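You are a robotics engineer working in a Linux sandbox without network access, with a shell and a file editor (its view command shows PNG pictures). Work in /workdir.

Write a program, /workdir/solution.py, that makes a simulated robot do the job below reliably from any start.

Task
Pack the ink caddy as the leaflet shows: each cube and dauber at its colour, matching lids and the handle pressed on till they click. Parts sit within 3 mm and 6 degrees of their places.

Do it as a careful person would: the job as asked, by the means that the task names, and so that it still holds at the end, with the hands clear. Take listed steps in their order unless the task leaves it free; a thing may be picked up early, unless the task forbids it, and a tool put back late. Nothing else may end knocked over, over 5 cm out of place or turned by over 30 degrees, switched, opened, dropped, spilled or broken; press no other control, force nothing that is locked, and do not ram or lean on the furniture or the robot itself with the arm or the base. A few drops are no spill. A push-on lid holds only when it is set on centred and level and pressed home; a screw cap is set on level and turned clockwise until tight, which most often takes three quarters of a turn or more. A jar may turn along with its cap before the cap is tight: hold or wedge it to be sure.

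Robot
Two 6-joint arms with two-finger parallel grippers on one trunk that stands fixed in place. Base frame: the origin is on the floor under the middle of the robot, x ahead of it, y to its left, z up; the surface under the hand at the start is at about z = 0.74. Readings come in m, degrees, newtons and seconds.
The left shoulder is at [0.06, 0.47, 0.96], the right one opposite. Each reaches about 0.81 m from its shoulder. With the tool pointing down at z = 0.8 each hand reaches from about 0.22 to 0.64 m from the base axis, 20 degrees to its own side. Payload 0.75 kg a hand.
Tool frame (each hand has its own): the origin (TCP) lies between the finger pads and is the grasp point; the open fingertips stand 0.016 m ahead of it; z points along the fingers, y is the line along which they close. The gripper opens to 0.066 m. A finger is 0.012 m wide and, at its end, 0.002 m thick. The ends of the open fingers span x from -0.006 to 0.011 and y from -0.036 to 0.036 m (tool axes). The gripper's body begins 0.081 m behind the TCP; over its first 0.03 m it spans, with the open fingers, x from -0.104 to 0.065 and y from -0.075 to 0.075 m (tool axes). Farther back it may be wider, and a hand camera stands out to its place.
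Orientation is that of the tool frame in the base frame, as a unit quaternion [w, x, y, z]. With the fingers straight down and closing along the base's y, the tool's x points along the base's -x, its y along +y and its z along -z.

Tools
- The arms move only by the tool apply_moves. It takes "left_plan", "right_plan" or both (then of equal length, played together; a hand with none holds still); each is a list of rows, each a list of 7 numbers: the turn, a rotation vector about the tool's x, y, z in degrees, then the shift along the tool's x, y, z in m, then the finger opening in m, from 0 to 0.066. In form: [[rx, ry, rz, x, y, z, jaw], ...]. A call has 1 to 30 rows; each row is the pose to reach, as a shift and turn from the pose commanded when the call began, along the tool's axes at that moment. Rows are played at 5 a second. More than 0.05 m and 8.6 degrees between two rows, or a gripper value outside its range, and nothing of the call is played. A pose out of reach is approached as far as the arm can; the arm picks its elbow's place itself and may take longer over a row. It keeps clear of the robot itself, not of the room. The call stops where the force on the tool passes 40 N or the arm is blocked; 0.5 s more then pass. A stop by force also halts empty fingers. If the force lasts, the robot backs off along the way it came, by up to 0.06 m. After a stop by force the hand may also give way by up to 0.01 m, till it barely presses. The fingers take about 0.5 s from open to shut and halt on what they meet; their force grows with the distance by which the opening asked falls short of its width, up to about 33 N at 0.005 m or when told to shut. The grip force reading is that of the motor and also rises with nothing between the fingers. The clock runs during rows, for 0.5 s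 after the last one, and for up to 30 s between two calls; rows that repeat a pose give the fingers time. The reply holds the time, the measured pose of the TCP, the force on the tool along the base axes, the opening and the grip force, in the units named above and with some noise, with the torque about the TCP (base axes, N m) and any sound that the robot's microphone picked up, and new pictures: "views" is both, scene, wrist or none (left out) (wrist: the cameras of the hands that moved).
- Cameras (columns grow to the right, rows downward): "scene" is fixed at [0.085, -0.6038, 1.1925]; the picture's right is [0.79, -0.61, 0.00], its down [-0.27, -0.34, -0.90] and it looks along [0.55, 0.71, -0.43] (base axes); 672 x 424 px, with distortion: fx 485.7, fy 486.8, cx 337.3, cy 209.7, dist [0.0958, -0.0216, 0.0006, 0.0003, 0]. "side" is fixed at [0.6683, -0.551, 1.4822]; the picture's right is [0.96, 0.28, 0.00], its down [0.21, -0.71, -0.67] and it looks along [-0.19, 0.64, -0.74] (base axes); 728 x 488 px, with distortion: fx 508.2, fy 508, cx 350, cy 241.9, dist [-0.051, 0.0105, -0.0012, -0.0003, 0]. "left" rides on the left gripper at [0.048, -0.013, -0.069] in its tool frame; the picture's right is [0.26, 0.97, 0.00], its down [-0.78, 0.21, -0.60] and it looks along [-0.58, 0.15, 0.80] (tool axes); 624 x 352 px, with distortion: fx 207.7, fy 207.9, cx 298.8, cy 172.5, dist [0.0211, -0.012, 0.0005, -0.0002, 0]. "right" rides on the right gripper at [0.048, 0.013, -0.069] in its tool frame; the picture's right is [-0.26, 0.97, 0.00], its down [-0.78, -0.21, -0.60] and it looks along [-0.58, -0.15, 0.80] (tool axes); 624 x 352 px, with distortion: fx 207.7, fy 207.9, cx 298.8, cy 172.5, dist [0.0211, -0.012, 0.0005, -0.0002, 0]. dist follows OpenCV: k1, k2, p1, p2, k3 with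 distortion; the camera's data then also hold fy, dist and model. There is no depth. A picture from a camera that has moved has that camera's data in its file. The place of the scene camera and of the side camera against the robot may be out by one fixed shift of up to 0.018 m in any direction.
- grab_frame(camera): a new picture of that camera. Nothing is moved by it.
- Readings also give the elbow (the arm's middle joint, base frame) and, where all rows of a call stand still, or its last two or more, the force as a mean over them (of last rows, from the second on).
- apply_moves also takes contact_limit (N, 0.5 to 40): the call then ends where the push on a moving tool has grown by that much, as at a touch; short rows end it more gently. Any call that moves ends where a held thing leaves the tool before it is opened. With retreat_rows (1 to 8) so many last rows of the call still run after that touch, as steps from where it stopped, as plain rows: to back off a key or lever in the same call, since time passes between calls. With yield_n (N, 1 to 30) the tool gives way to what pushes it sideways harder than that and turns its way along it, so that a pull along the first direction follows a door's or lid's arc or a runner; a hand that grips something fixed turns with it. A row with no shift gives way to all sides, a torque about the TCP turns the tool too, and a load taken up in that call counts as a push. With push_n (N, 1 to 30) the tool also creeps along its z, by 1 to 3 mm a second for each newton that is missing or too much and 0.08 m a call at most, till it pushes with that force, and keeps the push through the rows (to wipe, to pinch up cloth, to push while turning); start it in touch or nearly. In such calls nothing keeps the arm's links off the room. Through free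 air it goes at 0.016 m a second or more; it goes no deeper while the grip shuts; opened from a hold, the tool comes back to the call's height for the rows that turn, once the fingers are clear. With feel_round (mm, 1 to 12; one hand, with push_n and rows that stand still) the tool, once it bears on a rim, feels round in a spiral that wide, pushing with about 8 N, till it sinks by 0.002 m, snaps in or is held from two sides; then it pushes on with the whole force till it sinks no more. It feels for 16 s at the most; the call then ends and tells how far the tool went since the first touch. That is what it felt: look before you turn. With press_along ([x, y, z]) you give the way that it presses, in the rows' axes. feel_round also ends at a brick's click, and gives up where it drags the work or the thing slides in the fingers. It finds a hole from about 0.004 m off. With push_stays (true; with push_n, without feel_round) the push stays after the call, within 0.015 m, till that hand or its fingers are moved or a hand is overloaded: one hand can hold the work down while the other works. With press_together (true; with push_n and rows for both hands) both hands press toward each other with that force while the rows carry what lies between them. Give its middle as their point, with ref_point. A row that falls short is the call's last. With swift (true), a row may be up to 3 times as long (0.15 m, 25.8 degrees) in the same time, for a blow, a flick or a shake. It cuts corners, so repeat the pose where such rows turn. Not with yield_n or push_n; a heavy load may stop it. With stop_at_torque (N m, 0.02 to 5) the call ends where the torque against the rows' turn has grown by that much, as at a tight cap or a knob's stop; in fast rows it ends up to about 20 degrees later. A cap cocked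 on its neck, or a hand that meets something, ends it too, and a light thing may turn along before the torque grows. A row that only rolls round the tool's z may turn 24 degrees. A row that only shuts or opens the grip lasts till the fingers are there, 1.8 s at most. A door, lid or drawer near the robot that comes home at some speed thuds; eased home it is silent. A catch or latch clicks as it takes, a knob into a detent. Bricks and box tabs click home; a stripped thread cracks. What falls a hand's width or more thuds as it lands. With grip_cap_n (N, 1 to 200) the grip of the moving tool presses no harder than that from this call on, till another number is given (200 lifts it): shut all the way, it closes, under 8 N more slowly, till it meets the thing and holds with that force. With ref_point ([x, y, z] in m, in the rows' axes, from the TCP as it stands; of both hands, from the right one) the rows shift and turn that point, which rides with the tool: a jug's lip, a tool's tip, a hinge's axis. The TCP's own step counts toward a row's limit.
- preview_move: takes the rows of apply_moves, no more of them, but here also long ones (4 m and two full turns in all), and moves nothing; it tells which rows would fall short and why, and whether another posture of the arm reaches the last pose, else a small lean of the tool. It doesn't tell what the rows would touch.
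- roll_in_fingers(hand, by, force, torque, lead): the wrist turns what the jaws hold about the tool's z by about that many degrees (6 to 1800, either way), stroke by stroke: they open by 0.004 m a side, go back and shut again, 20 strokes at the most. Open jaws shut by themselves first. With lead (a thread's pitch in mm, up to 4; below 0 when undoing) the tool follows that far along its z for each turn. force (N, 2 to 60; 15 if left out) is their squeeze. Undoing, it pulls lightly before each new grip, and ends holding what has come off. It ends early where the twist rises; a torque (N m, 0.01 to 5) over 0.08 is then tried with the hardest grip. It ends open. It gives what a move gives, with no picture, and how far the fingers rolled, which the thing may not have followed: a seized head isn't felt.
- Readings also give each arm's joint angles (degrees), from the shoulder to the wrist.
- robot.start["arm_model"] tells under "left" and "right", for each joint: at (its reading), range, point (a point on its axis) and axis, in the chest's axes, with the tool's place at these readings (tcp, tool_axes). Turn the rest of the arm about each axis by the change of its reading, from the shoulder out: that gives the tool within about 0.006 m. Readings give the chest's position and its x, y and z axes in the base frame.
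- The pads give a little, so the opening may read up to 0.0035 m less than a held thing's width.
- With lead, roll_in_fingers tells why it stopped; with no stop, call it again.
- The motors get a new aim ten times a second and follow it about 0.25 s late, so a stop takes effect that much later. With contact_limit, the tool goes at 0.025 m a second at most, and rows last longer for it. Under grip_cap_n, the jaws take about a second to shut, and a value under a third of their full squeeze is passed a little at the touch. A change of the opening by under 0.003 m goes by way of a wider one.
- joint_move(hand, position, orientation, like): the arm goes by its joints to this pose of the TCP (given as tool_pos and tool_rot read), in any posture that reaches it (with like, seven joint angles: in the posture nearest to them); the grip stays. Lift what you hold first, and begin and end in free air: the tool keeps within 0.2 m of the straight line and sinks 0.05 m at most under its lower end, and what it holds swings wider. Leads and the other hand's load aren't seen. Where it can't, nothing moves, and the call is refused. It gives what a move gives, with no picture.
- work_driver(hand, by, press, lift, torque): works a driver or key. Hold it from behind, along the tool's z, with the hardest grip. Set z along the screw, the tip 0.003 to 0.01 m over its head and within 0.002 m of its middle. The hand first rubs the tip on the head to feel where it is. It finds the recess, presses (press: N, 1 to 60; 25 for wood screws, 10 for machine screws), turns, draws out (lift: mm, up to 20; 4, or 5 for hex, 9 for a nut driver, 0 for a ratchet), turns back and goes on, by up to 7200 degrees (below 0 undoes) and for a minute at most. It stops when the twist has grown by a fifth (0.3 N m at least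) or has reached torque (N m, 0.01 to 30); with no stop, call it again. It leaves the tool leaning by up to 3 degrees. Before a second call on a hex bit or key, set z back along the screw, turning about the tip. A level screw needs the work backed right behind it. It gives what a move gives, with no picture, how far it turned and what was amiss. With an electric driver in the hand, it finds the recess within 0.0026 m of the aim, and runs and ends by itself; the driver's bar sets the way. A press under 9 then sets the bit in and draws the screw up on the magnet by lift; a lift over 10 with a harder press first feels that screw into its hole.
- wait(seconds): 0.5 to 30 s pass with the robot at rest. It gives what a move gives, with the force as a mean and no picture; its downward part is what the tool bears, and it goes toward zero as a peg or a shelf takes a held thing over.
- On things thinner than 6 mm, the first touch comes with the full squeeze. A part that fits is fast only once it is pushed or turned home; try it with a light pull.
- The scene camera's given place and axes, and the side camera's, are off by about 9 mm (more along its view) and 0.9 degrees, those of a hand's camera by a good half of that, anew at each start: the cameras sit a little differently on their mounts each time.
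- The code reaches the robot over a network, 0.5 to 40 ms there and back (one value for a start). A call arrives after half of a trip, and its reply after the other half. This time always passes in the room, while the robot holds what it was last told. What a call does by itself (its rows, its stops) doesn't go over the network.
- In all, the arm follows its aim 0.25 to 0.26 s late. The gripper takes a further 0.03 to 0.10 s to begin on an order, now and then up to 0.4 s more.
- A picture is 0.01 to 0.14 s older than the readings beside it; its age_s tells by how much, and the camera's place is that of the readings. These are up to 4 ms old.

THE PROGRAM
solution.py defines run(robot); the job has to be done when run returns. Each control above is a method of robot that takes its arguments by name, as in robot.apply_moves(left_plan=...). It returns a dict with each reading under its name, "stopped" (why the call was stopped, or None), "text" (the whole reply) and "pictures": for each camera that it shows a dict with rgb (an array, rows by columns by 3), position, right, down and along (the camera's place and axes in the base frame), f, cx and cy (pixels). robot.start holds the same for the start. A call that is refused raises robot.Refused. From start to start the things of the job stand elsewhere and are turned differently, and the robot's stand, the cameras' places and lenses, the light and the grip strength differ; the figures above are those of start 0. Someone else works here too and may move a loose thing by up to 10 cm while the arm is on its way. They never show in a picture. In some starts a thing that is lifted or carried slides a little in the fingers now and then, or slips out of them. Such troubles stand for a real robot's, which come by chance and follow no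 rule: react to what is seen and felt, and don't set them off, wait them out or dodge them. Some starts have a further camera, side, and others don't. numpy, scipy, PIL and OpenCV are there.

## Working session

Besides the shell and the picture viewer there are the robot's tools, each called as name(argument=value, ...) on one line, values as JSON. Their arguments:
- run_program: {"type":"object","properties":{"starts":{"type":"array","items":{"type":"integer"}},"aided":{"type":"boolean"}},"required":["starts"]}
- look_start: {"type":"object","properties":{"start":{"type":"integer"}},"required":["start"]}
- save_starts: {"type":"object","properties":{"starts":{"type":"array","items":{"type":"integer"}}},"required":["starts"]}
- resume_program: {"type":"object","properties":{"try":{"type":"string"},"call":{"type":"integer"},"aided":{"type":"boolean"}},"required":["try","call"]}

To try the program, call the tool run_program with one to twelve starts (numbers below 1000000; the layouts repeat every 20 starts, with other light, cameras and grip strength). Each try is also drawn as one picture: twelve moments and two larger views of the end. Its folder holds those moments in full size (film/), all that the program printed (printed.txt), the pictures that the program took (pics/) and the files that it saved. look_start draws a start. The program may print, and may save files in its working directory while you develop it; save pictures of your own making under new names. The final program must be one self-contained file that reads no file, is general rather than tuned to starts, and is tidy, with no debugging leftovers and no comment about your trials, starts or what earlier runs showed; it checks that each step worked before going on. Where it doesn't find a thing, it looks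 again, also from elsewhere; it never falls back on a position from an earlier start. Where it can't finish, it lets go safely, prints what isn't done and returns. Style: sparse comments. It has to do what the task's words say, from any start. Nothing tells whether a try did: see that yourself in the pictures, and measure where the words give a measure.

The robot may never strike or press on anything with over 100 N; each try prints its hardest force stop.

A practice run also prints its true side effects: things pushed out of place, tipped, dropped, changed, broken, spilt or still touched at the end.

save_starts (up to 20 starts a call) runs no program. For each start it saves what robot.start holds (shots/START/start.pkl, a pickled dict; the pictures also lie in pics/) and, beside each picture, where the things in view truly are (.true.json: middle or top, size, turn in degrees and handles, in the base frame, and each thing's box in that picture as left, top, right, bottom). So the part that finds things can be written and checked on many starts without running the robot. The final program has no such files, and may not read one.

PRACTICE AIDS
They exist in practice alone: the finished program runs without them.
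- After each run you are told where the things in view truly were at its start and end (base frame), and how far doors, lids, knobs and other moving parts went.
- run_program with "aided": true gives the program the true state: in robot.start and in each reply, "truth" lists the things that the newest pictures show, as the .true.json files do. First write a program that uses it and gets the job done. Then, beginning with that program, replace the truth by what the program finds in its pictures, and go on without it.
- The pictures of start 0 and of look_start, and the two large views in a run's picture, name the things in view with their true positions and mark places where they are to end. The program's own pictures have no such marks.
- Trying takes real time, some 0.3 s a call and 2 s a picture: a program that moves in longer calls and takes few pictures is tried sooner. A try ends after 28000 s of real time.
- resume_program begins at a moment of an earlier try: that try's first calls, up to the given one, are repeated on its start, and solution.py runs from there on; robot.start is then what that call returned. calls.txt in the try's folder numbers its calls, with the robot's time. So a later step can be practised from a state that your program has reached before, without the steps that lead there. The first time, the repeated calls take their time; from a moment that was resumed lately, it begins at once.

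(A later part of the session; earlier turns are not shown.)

```bash
cd /workdir; OMP_NUM_THREADS=1 python mc2.py 462 "green lid" - | cut -c1-200; grep -h handle v/mcA.txt v/mcB.txt | cut -c1-140 | head -30
```

```text
[461.01 -96.3  751.69] yaw 39.82418383972839 leaflet [704. 120.] -4.5 mats [array([528.89, 329.37]), array([ 529.93, -220.56])]
-75.0 3 lean -75 roll 0 head -50 [inf inf] [22. 84. 31. 68. 99. 61.] [('table', np.float64(-48.4)), ('matR', np.float64(-14.3))]
-67.5 1 lean -68 roll 0 head 130 [inf inf] [  57.   62.   76. -168.   27.   -7.] [('table', np.float64(-44.7)), ('o3', np.float64(-9.5))]
-67.5 2 lean -68 roll 0 head -140 [inf inf] [  45.   47.  116. -175.   50.   -2.] [('table', np.float64(-44.7)), ('matR', np.float64(-1.4))]
-67.5 3 lean -67 roll 0 head -50 [inf inf] [23. 78. 39. 62. 94. 59.] [('table', np.float64(-44.8)), ('matR', np.float64(-13.9))]
-60.0 1 lean -60 roll 0 head 130 [inf inf] [  57.   59.   74. -159.   15.  -16.] [('table', np.float64(-38.0)), ('o3', np.float64(-9.2))]
-60.0 2 lean -60 roll 0 head -140 [inf inf] [  45.   44.  115. -174.   38.   -3.] [('table', np.float64(-38.0)), ('matR', np.float64(-1.1))]
-60.0 3 lean -60 roll 0 head -50 [inf inf] [24. 72. 45. 56. 89. 59.] [('table', np.float64(-37.8)), ('matR', np.float64(-13.0))]
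-52.5 1 lean -53 roll 0 head 130 [inf inf] [  57.   59.   70. -101.    6.  -73.] [('table', np.float64(-19.7)), ('o3', np.float64(-7.4))]
-52.5 2 lean -53 roll 0 head -140 [inf inf] [  44.   41.  113. -172.   25.   -4.] [('table', np.float64(-19.8)), ('matR', np.float64(-0.8))]
-52.5 3 lean -52 roll 0 head -50 [inf inf] [25. 68. 50. 50. 84. 60.] [('table', np.float64(-19.6)), ('matR', np.float64(-11.2))]
-45.0 1 lean -45 roll 0 head 130 [1.95  inf] [  56.   59.   64.  -20.   14. -154.] [('o3', np.float64(-8.7)), ('o4', np.float64(-5.9))]
-45.0 2 lean -45 roll 0 head -140 [inf inf] [  44.   39.  109. -167.   13.  -10.] [('table', np.float64(-1.0)), ('matR', np.float64(-0.3))]
-45.0 3 lean -45 roll 0 head -50 [ inf 1.34] [27. 64. 54. 44. 79. 62.] [('matR', np.float64(-9.8)), ('table', np.float64(-0.8))]
-37.5 1 lean -38 roll 0 head 130 [2.96 1.3 ] [  56.   61.   55.   -9.   28. -166.] [('o4', np.float64(-5.7)), ('o19', np.float64(-4.5))]
-37.5 2 lean -38 roll 0 head -140 [inf inf] [ 44.  38. 104. -91.   2. -86.] [('matR', np.float64(-0.4)), ('table', np.float64(8.6))]
-37.5 3 lean -37 roll 0 head -50 [ inf 0.87] [29. 60. 57. 38. 75. 65.] [('matR', np.float64(-0.4)), ('o28', np.float64(7.4))]
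-30.0 1 lean -30 roll 0 head 130 [ inf 0.83] [ 54.  60.  54. -30.  76. -65.] [('o18', np.float64(-2.7)), ('matR', np.float64(-0.5))]
-30.0 2 lean -30 roll 0 head -140 [inf inf] [  44.   39.   99.   -9.   12. -168.] [('matR', np.float64(-0.4)), ('table', np.float64(8.5))]
-30.0 3 lean -30 roll 0 head -50 [ inf 0.65] [32. 58. 59. 31. 71. 69.] [('matR', np.float64(-0.5)), ('table', np.float64(8.5))]
-22.5 1 lean -23 roll 0 head 130 [ inf 0.62] [ 52.  57.  57. -24.  72. -69.] [('matR', np.float64(-0.4)), ('table', np.float64(8.6))]
-22.5 2 lean -23 roll 0 head -140 [inf inf] [  44.   41.   92.   -4.   25. -174.] [('matR', np.float64(-0.4)), ('table', np.float64(8.6))]
-22.5 3 lean -22 roll 0 head -50 [ inf 0.56] [34. 56. 60. 24. 68. 75.] [('matR', np.float64(-0.4)), ('o28', np.float64(7.1))]
-15.0 1 lean -15 roll 0 head 130 [ inf 0.54] [ 49.  55.  59. -16.  68. -74.] [('matR', np.float64(-0.4)), ('table', np.float64(8.6))]
-15.0 2 lean -15 roll 0 head -140 [inf inf] [  43.   43.   84.   -2.   38. -175.] [('matR', np.float64(-0.4)), ('table', np.float64(8.6))]
-15.0 3 lean -15 roll 0 head -50 [ inf 0.54] [37. 54. 61. 16. 66. 80.] [('matR', np.float64(-0.4)), ('table', np.float64(8.6))]
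-7.5 0 lean -7 roll 0 head 40 [ inf 0.81] [43. 62. 46.  0. 80.  3.] [('matR', np.float64(-0.3)), ('table', np.float64(8.7))]
-7.5 1 lean -8 roll 0 head 130 [ inf 0.52] [ 46.  54.  61.  -9.  66. -80.] [('matR', np.float64(-0.3)), ('table', np.float64(8.7))]
-7.5 2 lean -8 roll 0 head -140 [inf inf] [  43.   47.   74.   -1.   51. -176.] [('matR', np.float64(-0.3)), ('table', np.float64(8.7))]
-7.5 3 lean -7 roll 0 head -50 [ inf 0.56] [40. 54. 62.  8. 65. 87.] [('matR', np.float64(-0.3)), ('table', np.float64(8.7))]
0.0 0 lean 0 roll 0 head 40 [ inf 0.23] [43. 54. 61. -0. 65.  3.] [('matR', np.float64(-0.2)), ('table', np.float64(8.8))]
0.0 1 lean -0 roll 0 head 130 [ inf 0.54] [ 44.  53.  62.  -0.  64. -86.] [('matR', np.float64(-0.2)), ('table', np.float64(8.8))]
0.0 2 lean -0 roll 0 head -140 [inf inf] [  43.   53.   63.   -0.   64. -177.] [('matR', np.float64(-0.2)), ('table', np.float64(8.8))]
0.0 3 lean 0 roll 0 head -50 [ inf 0.61] [43. 54. 61. -0. 65. 93.] [('matR', np.float64(-0.2)), ('table', np.float64(8.8))]
7.5 0 lean 8 roll 0 head 40 [ inf 0.09] [43. 48. 72. -1. 52.  4.] [('matR', np.float64(-0.3)), ('table', np.float64(8.7))]
7.5 1 lean 7 roll 0 head 130 [ inf 0.59] [ 41.  53.  63.   8.  64. -93.] [('matR', np.float64(-0.3)), ('table', np.float64(8.7))]
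7.5 2 lean 7 roll 0 head -140 [inf inf] [  43.   60.   49.   -0.   78. -177.] [('matR', np.float64(-0.3)), ('table', np.float64(8.7))]
7.5 3 lean 8 roll 0 head -50 [ inf 0.69] [46. 54. 60. -9. 66. 99.] [('matR', np.float64(-0.3)), ('table', np.float64(8.7))]
15.0 0 lean 15 roll 0 head 40 [ inf 0.05] [44. 44. 82. -2. 39.  5.] [('matR', np.float64(-0.4)), ('table', np.float64(8.6))]
15.0 1 lean 15 roll 0 head 130 [ inf 0.67] [ 38.  54.  63.  16.  65. -99.] [('matR', np.float64(-0.4)), ('table', np.float64(8.6))]
15.0 2 lean 15 roll 0 head -140 [inf inf] [  43.   72.   26.    0.   97. -177.] [('matR', np.float64(-0.4)), ('table', np.float64(8.6))]
15.0 3 lean 15 roll 0 head -50 [inf 0.8] [ 49.  55.  59. -16.  68. 105.] [('matR', np.float64(-0.4)), ('table', np.float64(8.6))]
22.5 0 lean 23 roll 0 head 40 [ inf 0.12] [44. 41. 90. -4. 26.  7.] [('matR', np.float64(-0.4)), ('table', np.float64(8.6))]
22.5 1 lean 22 roll 0 head 130 [ inf 0.77] [  35.   55.   62.   24.   67. -105.] [('matR', np.float64(-0.4)), ('table', np.float64(8.6))]
22.5 3 lean 23 roll 0 head -50 [ inf 0.96] [ 51.  57.  57. -24.  72. 110.] [('matR', np.float64(-0.4)), ('table', np.float64(8.6))]
30.0 0 lean 30 roll 0 head 40 [ inf 0.94] [44. 39. 97. -9. 14. 12.] [('matR', np.float64(-0.4)), ('table', np.float64(8.5))]
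30.0 1 lean 30 roll 0 head 130 [ inf 0.92] [  32.   57.   60.   31.   70. -110.] [('matR', np.float64(-0.5)), ('table', np.float64(8.5))]
30.0 3 lean 30 roll 0 head -50 [ inf 1.22] [ 54.  60.  54. -30.  76. 114.] [('matR', np.float64(-0.5)), ('o19', np.float64(1.1))]
37.5 0 lean 38 roll 0 head 40 [inf inf] [ 44.  38. 103. -68.   2.  71.] [('matR', np.float64(-0.4)), ('table', np.float64(8.6))]
37.5 1 lean 37 roll 0 head 130 [ inf 1.16] [  30.   59.   58.   38.   74. -115.] [('matR', np.float64(-0.4)), ('table', np.float64(8.6))]
37.5 3 lean 38 roll 0 head -50 [0.92 1.72] [56. 62. 52. -8. 30. 14.] [('o10', np.float64(-0.8)), ('matR', np.float64(-0.4))]
45.0 0 lean 45 roll 0 head 40 [inf inf] [  45.   39.  108. -165.   12.  168.] [('matR', np.float64(-0.3)), ('table', np.float64(8.6))]
45.0 1 lean 45 roll 0 head 130 [ inf 1.58] [  28.   62.   55.   44.   78. -118.] [('matR', np.float64(-0.4)), ('o29', np.float64(4.0))]
45.0 3 lean 45 roll 0 head -50 [0.69  inf] [ 56.  60.  61. -18.  16.  23.] [('o3', np.float64(-4.0)), ('o9', np.float64(-2.0))]
52.5 0 lean 53 roll 0 head 40 [inf inf] [  45.   40.  112. -171.   24.  175.] [('matR', np.float64(-0.8)), ('table', np.float64(3.2))]
52.5 1 lean 52 roll 0 head 130 [ inf 2.44] [  26.   66.   52.   50.   83. -120.] [('matR', np.float64(-5.7)), ('o29', np.float64(-2.7))]
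52.5 3 lean 53 roll 0 head -50 [inf inf] [ 57.  59.  68. -84.   6.  89.] [('o3', np.float64(-8.3)), ('o9', np.float64(-3.3))]
60.0 0 lean 60 roll 0 head 40 [inf inf] [  45.   43.  115. -173.   37.  177.] [('table', np.float64(-9.5)), ('matR', np.float64(-1.1))]
60.0 1 lean 60 roll 0 head 130 [inf inf] [  24.   71.   48.   56.   88. -122.] [('matR', np.float64(-10.7)), ('table', np.float64(-9.4))]
60.0 3 lean 60 roll 0 head -50 [inf inf] [  57.   59.   73. -157.   14.  162.] [('table', np.float64(-9.5)), ('o3', np.float64(-9.0))]
67.5 0 lean 68 roll 0 head 40 [inf inf] [  45.   47.  116. -174.   49.  178.] [('table', np.float64(-21.8)), ('matR', np.float64(-1.4))]
67.5 1 lean 67 roll 0 head 130 [inf inf] [  23.   76.   42.   62.   93. -122.] [('table', np.float64(-21.7)), ('matR', np.float64(-11.4))]
67.5 3 lean 68 roll 0 head -50 [inf inf] [  57.   61.   75. -167.   26.  172.] [('table', np.float64(-21.8)), ('o3', np.float64(-9.0))]
75.0 1 lean 75 roll 0 head 130 [inf inf] [  22.   82.   35.   68.   98. -120.] [('table', np.float64(-33.4)), ('matR', np.float64(-13.0))]
400 ok 21 6s green lid:r handle:r 
401 ok 20 5s handle:r 
408 ok 23 10s green lid:r handle:r purple dauber:l 
415 ok 20 4s handle:r 
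424 ok 20 5s handle:r 
439 ok 20 3s handle:r 
448 ok 21 7s handle:r red dauber:l 
456 ok 23 9s handle:r green dauber:l blue dauber:l 
464 ok 26 14s green lid:r purple lid:r handle:r green dauber:l purple dauber:l 
471 ok 20 5s handle:r 
475 ok 22 6s red dauber:l handle:r 
715 ok 21 6s green lid:r handle:r 
716 ok 23 11s green cube:l handle:r red dauber:l 
737 ok 22 8s handle:r orange dauber:l blue dauber:l 
738 ok 20 5s handle:r 
742 ok 22 6s green dauber:l handle:r 
743 ok 23 9s yellow lid:r handle:r red dauber:l 
750 ok 21 5s handle:r red lid:r 
754 ok 22 6s green dauber:l handle:r 
757 ok 26 14s yellow cube:l green lid:r handle:r red dauber:ln red dauber:l green dauber:l 
760 ok 23 9s green lid:r handle:r red dauber:l 
765 ok 23 9s yellow cube:l handle:r green dauber:l 
775 ok 21 7s purple lid:r handle:r 
782 ok 20 5s handle:r 
787 ok 23 10s purple lid:r handle:r red dauber:l 
```

```bash
cd /workdir && ls && cmp solution.py final_v1.py && echo same && diff -r src src_ctx14; cat mk.sh; wc -l src/*
```

```text
C7.pkl
__pycache__
a1.py
a10.py
a11.py
a12.py
a13.py
a2.py
a3.py
a4.py
a5.py
a6.py
a7.py
a8.py
a9.py
b1.py
b10.py
b11.py
b12.py
b13.py
b14.py
b15.py
b16.py
b17.py
b2.py
b3.py
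b4.py
b5.py
b6.py
b7.py
b8.py
b9.py
bench
bench.py
c7.pkl
caddyfit.pkl
cal0.pkl
cal7.pkl
cfg_drops.py
dev
dv.py
e1.py
e2.py
ed.py
endm.py
endv.py
ev.py
exp1.py
exp10.py
exp11.py
exp12.py
exp2.py
exp3.py
exp4.py
exp5.py
exp6.py
exp7.py
exp8.py
exp9.py
exp_common.py
final_v1.py
fitcaddy.py
h1.py
h2.py
h3.py
h65.pkl
h65b.pkl
handle.pkl
held2.pkl
lf.py
lg.py
m7.pkl
mc0.py
mc1.py
mc2.py
mk.sh
mkbench.py
mont.py
p1.py
p2.py
p3.py
p4.py
p5.py
p6.py
p7.py
pics
rec.py
runs
s1.py
s2.py
s3.py
shots
show_truth.py
solution.py
src
src_ctx11
src_ctx12
src_ctx13
src_ctx14
src_ctx4
src_ctx5
src_ctx7
src_ctx8
st1.py
st2.py
start0
state1.pkl
state2.pkl
sv.py
t1.py
t10.py
t11.py
t12.py
t13.py
t14.py
t15.py
t16.py
t17.py
t18.py
t19.py
t2.py
t20.py
t21.py
t22.py
t23.py
t24.py
t25.py
t26.py
t27.py
t28.py
t29.py
t3.py
t30.py
t4.py
t5.py
t6.py
t7.py
t8.py
t9.py
u1.py
u10.py
u11.py
u12.py
u13.py
u14.py
u15.py
u16.py
u17.py
u18.py
u19.py
u2.py
u3.py
u4.py
u5.py
u6.py
u7.py
u8.py
u9.py
v
w1.py
w2.py
w3.py
w4.py
w5.py
x1.py
x2.py
x3.py
y1.py
y10.py
y11.py
y12.py
y2.py
y3.py
y4.py
y5.py
y6.py
y7.py
y8.py
y9.py
z1.py
z10.py
z11.py
z12.py
z2.py
z3.py
z4.py
z5.py
z6.py
z7.py
z8.py
z9.py
same
diff -r src/h_scene.py src_ctx14/h_scene.py
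45,51d44
<     def neighbours(self, part):
<         """The loose parts that may keep the gripper from a part: the two nearest, then the handle."""
<         loose = [other for other in self.parts if not (other.lost or other.packed or other is part)]
<         distances = {other: norm(apply(other.pose, other.crust) - part.middle, axis=1).min() for other in loose}
<         near = sorted((other for other in loose if distances[other] < 0.8 * other.height + 0.06), key=distances.get)
<         return [other for other in near if other is not self.handle][:2] + [other for other in near if other is self.handle]
< 
diff -r src/j_job.py src_ctx14/j_job.py
395,396c395,398
<         for other in scene.neighbours(part):
<             if move := self.planner.plan(other, part.solids(part.pose)):
---
>         loose = [other for other in scene.parts[:-1] if not (other.lost or other.packed or other is part)]
>         for other in sorted(loose, key=lambda other: norm(other.middle - part.middle))[:2]:
>             move = norm(other.middle - part.middle) < 0.09 and self.planner.plan(other, part.solids(part.pose))
>             if move:
#!/bin/bash
# mk.sh: dev build (with logging);  mk.sh final: the plain program
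cd /workdir
if [ "$1" = final ]; then cat src/[a-z]_*.py > solution.py; else cat src/[a-z]_*.py rec.py > solution.py; fi
python -m py_compile solution.py
   213 src/a_geometry.py
   197 src/b_vision.py
   152 src/c_caddy.py
    76 src/d_hand.py
    66 src/e_calibration.py
   329 src/f_parts.py
   182 src/g_arm.py
   265 src/h_scene.py
   161 src/i_plan.py
   471 src/j_job.py
  2112 total
```

```bash
cd /workdir; cat cfg_drops.py; cat rec.py
```

```text
most=950
def drops(dice, scene):
    due = {str(group[int(dice.integers(6))]): int(dice.integers(3, 50)) for group in (scene.cubes, scene.lids, scene.daubers)}
    if dice.random() < 0.34:
        due["handle"] = int(dice.integers(3, 50))
    return due


# ---------------------------------------------------------------- development only
import pickle, time, os, traceback, sys
np.set_printoptions(precision=1, suppress=True, linewidth=200)
LOG, EVENTS, CFG = open("log.txt", "w"), open("events.pkl", "wb"), {}
if os.path.exists("/workdir/cfg.py"):
    exec(open("/workdir/cfg.py").read(), CFG)


class Recorder:
    def __init__(self, robot):
        self.robot, self.start, self.Refused, self.calls, self.t, self.truth = robot, robot.start, robot.Refused, 0, 0, {}
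        self.told = []
        self.note(robot.start)

    def note(self, reply):
        self.t = reply.get("t", self.t)
        self.truth = {t["name"].replace("ink ", ""): t for t in reply.get("truth") or []} or self.truth
        if reply.get("heard") or reply.get("stopped"):
            log("   HEARD", reply.get("heard"), "STOP", reply.get("stopped"))

    def __getattr__(self, name):
        if name.startswith("__"):

        def call(**options):
            self.calls += 1
            if self.calls > CFG.get("most", 850):
                raise RuntimeError("dev cut-off")
            dropped = name == "apply_moves" and "drops" in CFG and inject(options)
            try:
                reply = getattr(self.robot, name)(**options)
                if dropped:
                    reply["stopped"] = "injected drop"
            except self.Refused as refusal:
                log("REFUSED", name, str(refusal)[:200])
                raise
            before, rows = self.t, len(options.get("left_plan") or options.get("right_plan") or [])
            self.note(reply)
            extra = [line for line in reply["text"].splitlines() if line.split(":")[0] not in self.start and not line.startswith(("heard", "truth", "picture")) and "mean force" not in line and "joints allow" not in line]
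            if name != "grab_frame" and extra and extra not in self.told:
                self.told.append(extra)
                log("   TEXT", name, rows, f"{self.t - before:.1f}", str(extra)[:400])
            return reply
        return call


def inject(options):
    global DICE, DUE
    hand = "left" if "left_plan" in options else "right"
    arm, rows = JOB.arms[hand], options[hand + "_plan"]
    if "DICE" not in globals():
        DICE = np.random.default_rng(int(abs(np.sum(REC.start["left_tool_pos"]) + np.sum(REC.start["left_contact_force"])) * 1e5) + CFG.get("seed", 0))
        DUE = CFG["drops"](DICE, JOB.scene)
        log("DROPS", DUE)
    if not arm.load or arm.jaw or str(arm.load) not in DUE:
        return False
    DUE[str(arm.load)] -= len(rows)
    if DUE[str(arm.load)] >= 0:
        return False
    k = len(rows) + DUE.pop(str(arm.load))
    rows = [list(row) for row in (rows + [rows[-1]] * 2)[max(0, k - 22) * 0:k + 2]]
    for row in rows[k:]:
        row[6] = arm.opening + 0.012
    rows = rows[:k + 2]
    REC.robot.apply_moves(**{hand + "_plan": rows[:30]}, views="none")
    options[hand + "_plan"] = [[0, 0, 0, 0, 0, 0, arm.opening + 0.012]] + [[0, 0, 0, 0, 0, 0.0, 0]] * 4
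    log("INJECT", arm.load, "row", k, [f.name for f in traceback.extract_stack()[-9:-2] if f.name != "outer"])
    return True


def log(*a):
    print(f"{REC.calls:4d} {REC.t:6.1f} {time.process_time():5.0f}", *a, file=LOG, flush=True)


def show(T):
    return "None" if T is None else f"{T[:3, 3] * 1e3}{deg(turn_of(T[:3, :3]))}"


def snapshot():
    s = JOB.scene
    return dict(cal={k: v for k, v in JOB.calibration.__dict__.items()}, caddy=s.caddy, leaflet=s.leaflet, mats={h: m.pose for h, m in s.mats.items()},
                parts=[{k: getattr(p, k) for k in ("pose", "place", "lost", "packed", "moves", "handled")} for p in s.parts],
                arms={h: {k: (str(v) if k == "load" and v else v) for k, v in a.__dict__.items() if k not in ("robot", "calibration", "reply", "grasp")} for h, a in JOB.arms.items()},
                known=JOB.caddy_known, arm=JOB.arm and JOB.arm.hand)


def event(kind, **data):
    state = snapshot()
    if kind != "advance":
        state["cal"] = {k: v for k, v in state["cal"].items() if k != "sightings"}
    pickle.dump(dict(kind=kind, call=REC.calls, state=state, truth=REC.truth, **data), EVENTS)
    EVENTS.flush()


def spy(cls, name, before=None, after=None):
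    inner = getattr(cls, name)

    def outer(*a, **k):
        kept = before(*a, **k) if before else None
        result = inner(*a, **k)
        if after:
            after(kept, result, *a, **k)
        return result
    setattr(cls, name, outer)


def off_truth(part, pose):
    t = REC.truth.get(str(part))
    if t is None or pose is None:
        return ""
    return f"err {(apply(pose, part.height / 2 * Z) - t['centre']) * 1e3} tilt {tilt_of(pose):.0f}/{t['tilt']}"


def after_look(_, view, arm):
    view.call = REC.calls
    event("look", hand=arm.hand, q=view.q, opening=view.opening, by=sys._getframe(2).f_code.co_name)


def after_fit(_, fit, views, model, pose, *a, **k):
    by = sys._getframe(2).f_code.co_name
    if by in ("sight_caddy",) or by == "follow_caddy" and (fit.share < 0.75 or fit.count < 35 or apart(pose, fit.pose)[0] > 0.003):
        log("    fit", by, f"{fit.share:.2f} {fit.count:.0f}", show(inv(pose) @ fit.pose))


def after_part_fit(_, fit, part, views, pose, *a):
    if sys._getframe(2).f_code.co_name == "seated" and (sys._getframe(4).f_code.co_name not in ("inspect", "<dictcomp>") or fit.share < .4 or apart(pose, fit.pose)[0] > .002):
        log("    seatfit", part, f"{fit.share:.2f}", show(inv(pose) @ fit.pose))


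def after_held(_, fit, part, view, tool, hold):
    log("    held", f"{fit.share:.2f}", show(inv(shift(*TIP)) @ fit.pose @ inv(hold) @ shift(*TIP)))


def after_refit(_, result, scene, part, guess, views, within):
    if sys._getframe(2).f_code.co_name == "pick":
        log("    close", f"{result[1]:.2f}", show(inv(guess) @ result[0]), off_truth(part, result[0]))


def after_update(old, _, scene, view, focus):
    log("    update", "LOST" if focus.lost else "", show(inv(old[str(focus)]) @ focus.pose), off_truth(focus, focus.pose),
        [f"{p} moved {norm(apply(old[str(p)], p.height / 2 * Z) - p.middle) * 1e3:.0f}" for p in scene.parts
         if p.pose is not None and old[str(p)] is not None and norm(apply(old[str(p)], p.height / 2 * Z) - p.middle) > 0.006])


def after_work(_, __, arm, stages, *a):
    if sys._getframe(2).f_code.co_name == "insert":
        goal = sys._getframe(2).f_locals["goal"]
        log("    work", show(inv(goal) @ arm.pose @ arm.hold), arm.reply[arm.hand + "_contact_force"])
    else:
        log("    work miss", (arm.pose - stages[-1][0])[:3, 3] * 1e3, arm.reply[arm.hand + "_contact_force"])


def before_transfer(job, part, move):
    lean = lambda T: deg(np.arctan2(-T[2, 0], -T[2, 2]))
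    g = move.grasp.tool
    log("  move", part, move.hand, "pitch", move.grasp.pitch, f"open {move.opening * 1e3:.0f} from", part.middle * 1e3, f"tilt {tilt_of(part.pose):.0f} lean {lean(move.source @ g):.0f}",
        "PACK" if move.packs else f"to {move.target[:3, 3] * 1e3} tilt {tilt_of(move.target):.0f}", f"lean {lean(move.target @ g):.0f}")


def before_advance(job, part):
    log("advance", part, part.moves, "caddy", job.scene.caddy[:2, 3] * 1e3)
    event("advance", part=str(part))


def after_survey(_, __, job):
    for p in job.scene.parts:
        log("  ", p, "LOST" if p.lost else f"{p.middle * 1e3} {tilt_of(p.pose):.0f}")


def after_solve(_, __, cal):
    res = np.array([twist_of(inv(cal.tool(h, q) @ cal.mounts[h] @ seen) @ cal.pose_of(m)) * [57, 57, 57, 1e3, 1e3, 1e3] for w, h, q, seen, m in cal.sightings]).reshape(-1, 6)
    log("  solve", len(res), *(("rms", np.sqrt((res ** 2).mean(0)), "max", abs(res).max(0)) if len(res) else ()))


spy(Arm, "look", after=after_look)
spy(Arm, "work", after=after_work)
spy(Arm, "settle", after=lambda _, __, arm, T: log("    settled", (arm.pose - T)[:3, 3] * 1e3))
spy(Arm, "grip", after=lambda _, __, arm, opening: opening or log("    gripped", arm.opening))
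spy(Scene, "trace", after=after_refit)
spy(Scene, "update", lambda scene, view, focus: {str(p): p.pose for p in scene.parts}, after_update)
spy(Job, "transfer", before_transfer)
spy(Job, "advance", before_advance)
spy(Job, "survey", after=after_survey)
spy(Job, "search", after=lambda _, __, job, part: log("  found", part, part.middle * 1e3, off_truth(part, part.pose)))
spy(Scene, "note_packed", after=lambda _, __, scene, part: log("    packed", part, off_truth(part, part.pose)))
spy(Scene, "seated", after=lambda _, r, scene, part, view, caddy: r or log("    not seated", part, r))
spy(Part, "fit", after=after_part_fit)
spy(Part, "fit_held", after=after_held)
spy(Job, "press", lambda job, part: log("  press", part))
spy(Job, "inspect", lambda job: log("inspect"), lambda _, __, job: log("  doubts", [str(p) for p in job.scene.parts if p.lost]))
plain_print = print


def print(*a, **k):
    plain_print(*a, **k)
    if "file" not in k:
        log("  SETBACK", *a)


spy(Job, "locate_caddy", after=lambda _, __, job, guess: log("  caddy", show(job.scene.caddy), REC.truth.get("weighted caddy")))
spy(Calibration, "solve", after=after_solve)
spy(Calibration, "add_fingers", lambda cal, hand, fit: log("  fingers", hand, round(fit.share, 2)))
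plain_fit, plain_run, plain_init = fit_pose, run, Job.__init__


def fit_pose(*a, **k):
    fit = plain_fit(*a, **k)
    after_fit(None, fit, *a, **k)
    return fit


def job_init(job, robot):
    global JOB
    plain_init(job, robot)
    JOB = job
    if CFG.get("resume"):
        folder, call = CFG["resume"]
        with open(f"/workdir/runs/{folder}/events.pkl", "rb") as f:
            while True:
                e = pickle.load(f)
                if e["kind"] == "advance" and e["call"] == call:
                    break
        s, scene = e["state"], job.scene
        job.calibration.__dict__.update(s["cal"])
        job.inspect, first = (lambda: None), job.advance
        job.advance = lambda part: (job.__dict__.pop("inspect", None), first(part))[1]
        scene.caddy, scene.leaflet, job.caddy_known, job.arm = s["caddy"], s["leaflet"], s["known"], job.arms[s["arm"]]
        job.marks = itertools.count(100)
        for h in SIDE:
            scene.mats[h].pose = s["mats"][h]
            job.arms[h].jaw, job.arms[h].clicks = s["arms"][h]["jaw"], s["arms"][h]["clicks"]
        for p, d in zip(scene.parts, s["parts"]):
            p.__dict__.update(d)
            p.moves = 0
            p.guises[-1].marking = p.marking = CADDY_BOXES[0] if p is scene.handle else block(17, 38, 20, 39, p.place[0, 3] * 1e3, 41 * np.sign(p.place[1, 3]))
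        job.survey = lambda: None
        REC.calls = call + 2
    if "setup" in CFG:
        CFG["setup"](job, globals())


Job.__init__ = job_init


def run(robot):
    global REC
    REC = Recorder.__new__(Recorder)
    REC.__init__(robot)
    try:
        plain_run(REC)
    except Exception:
        log(traceback.format_exc())
        print(traceback.format_exc()[-900:])
    log("end")
```

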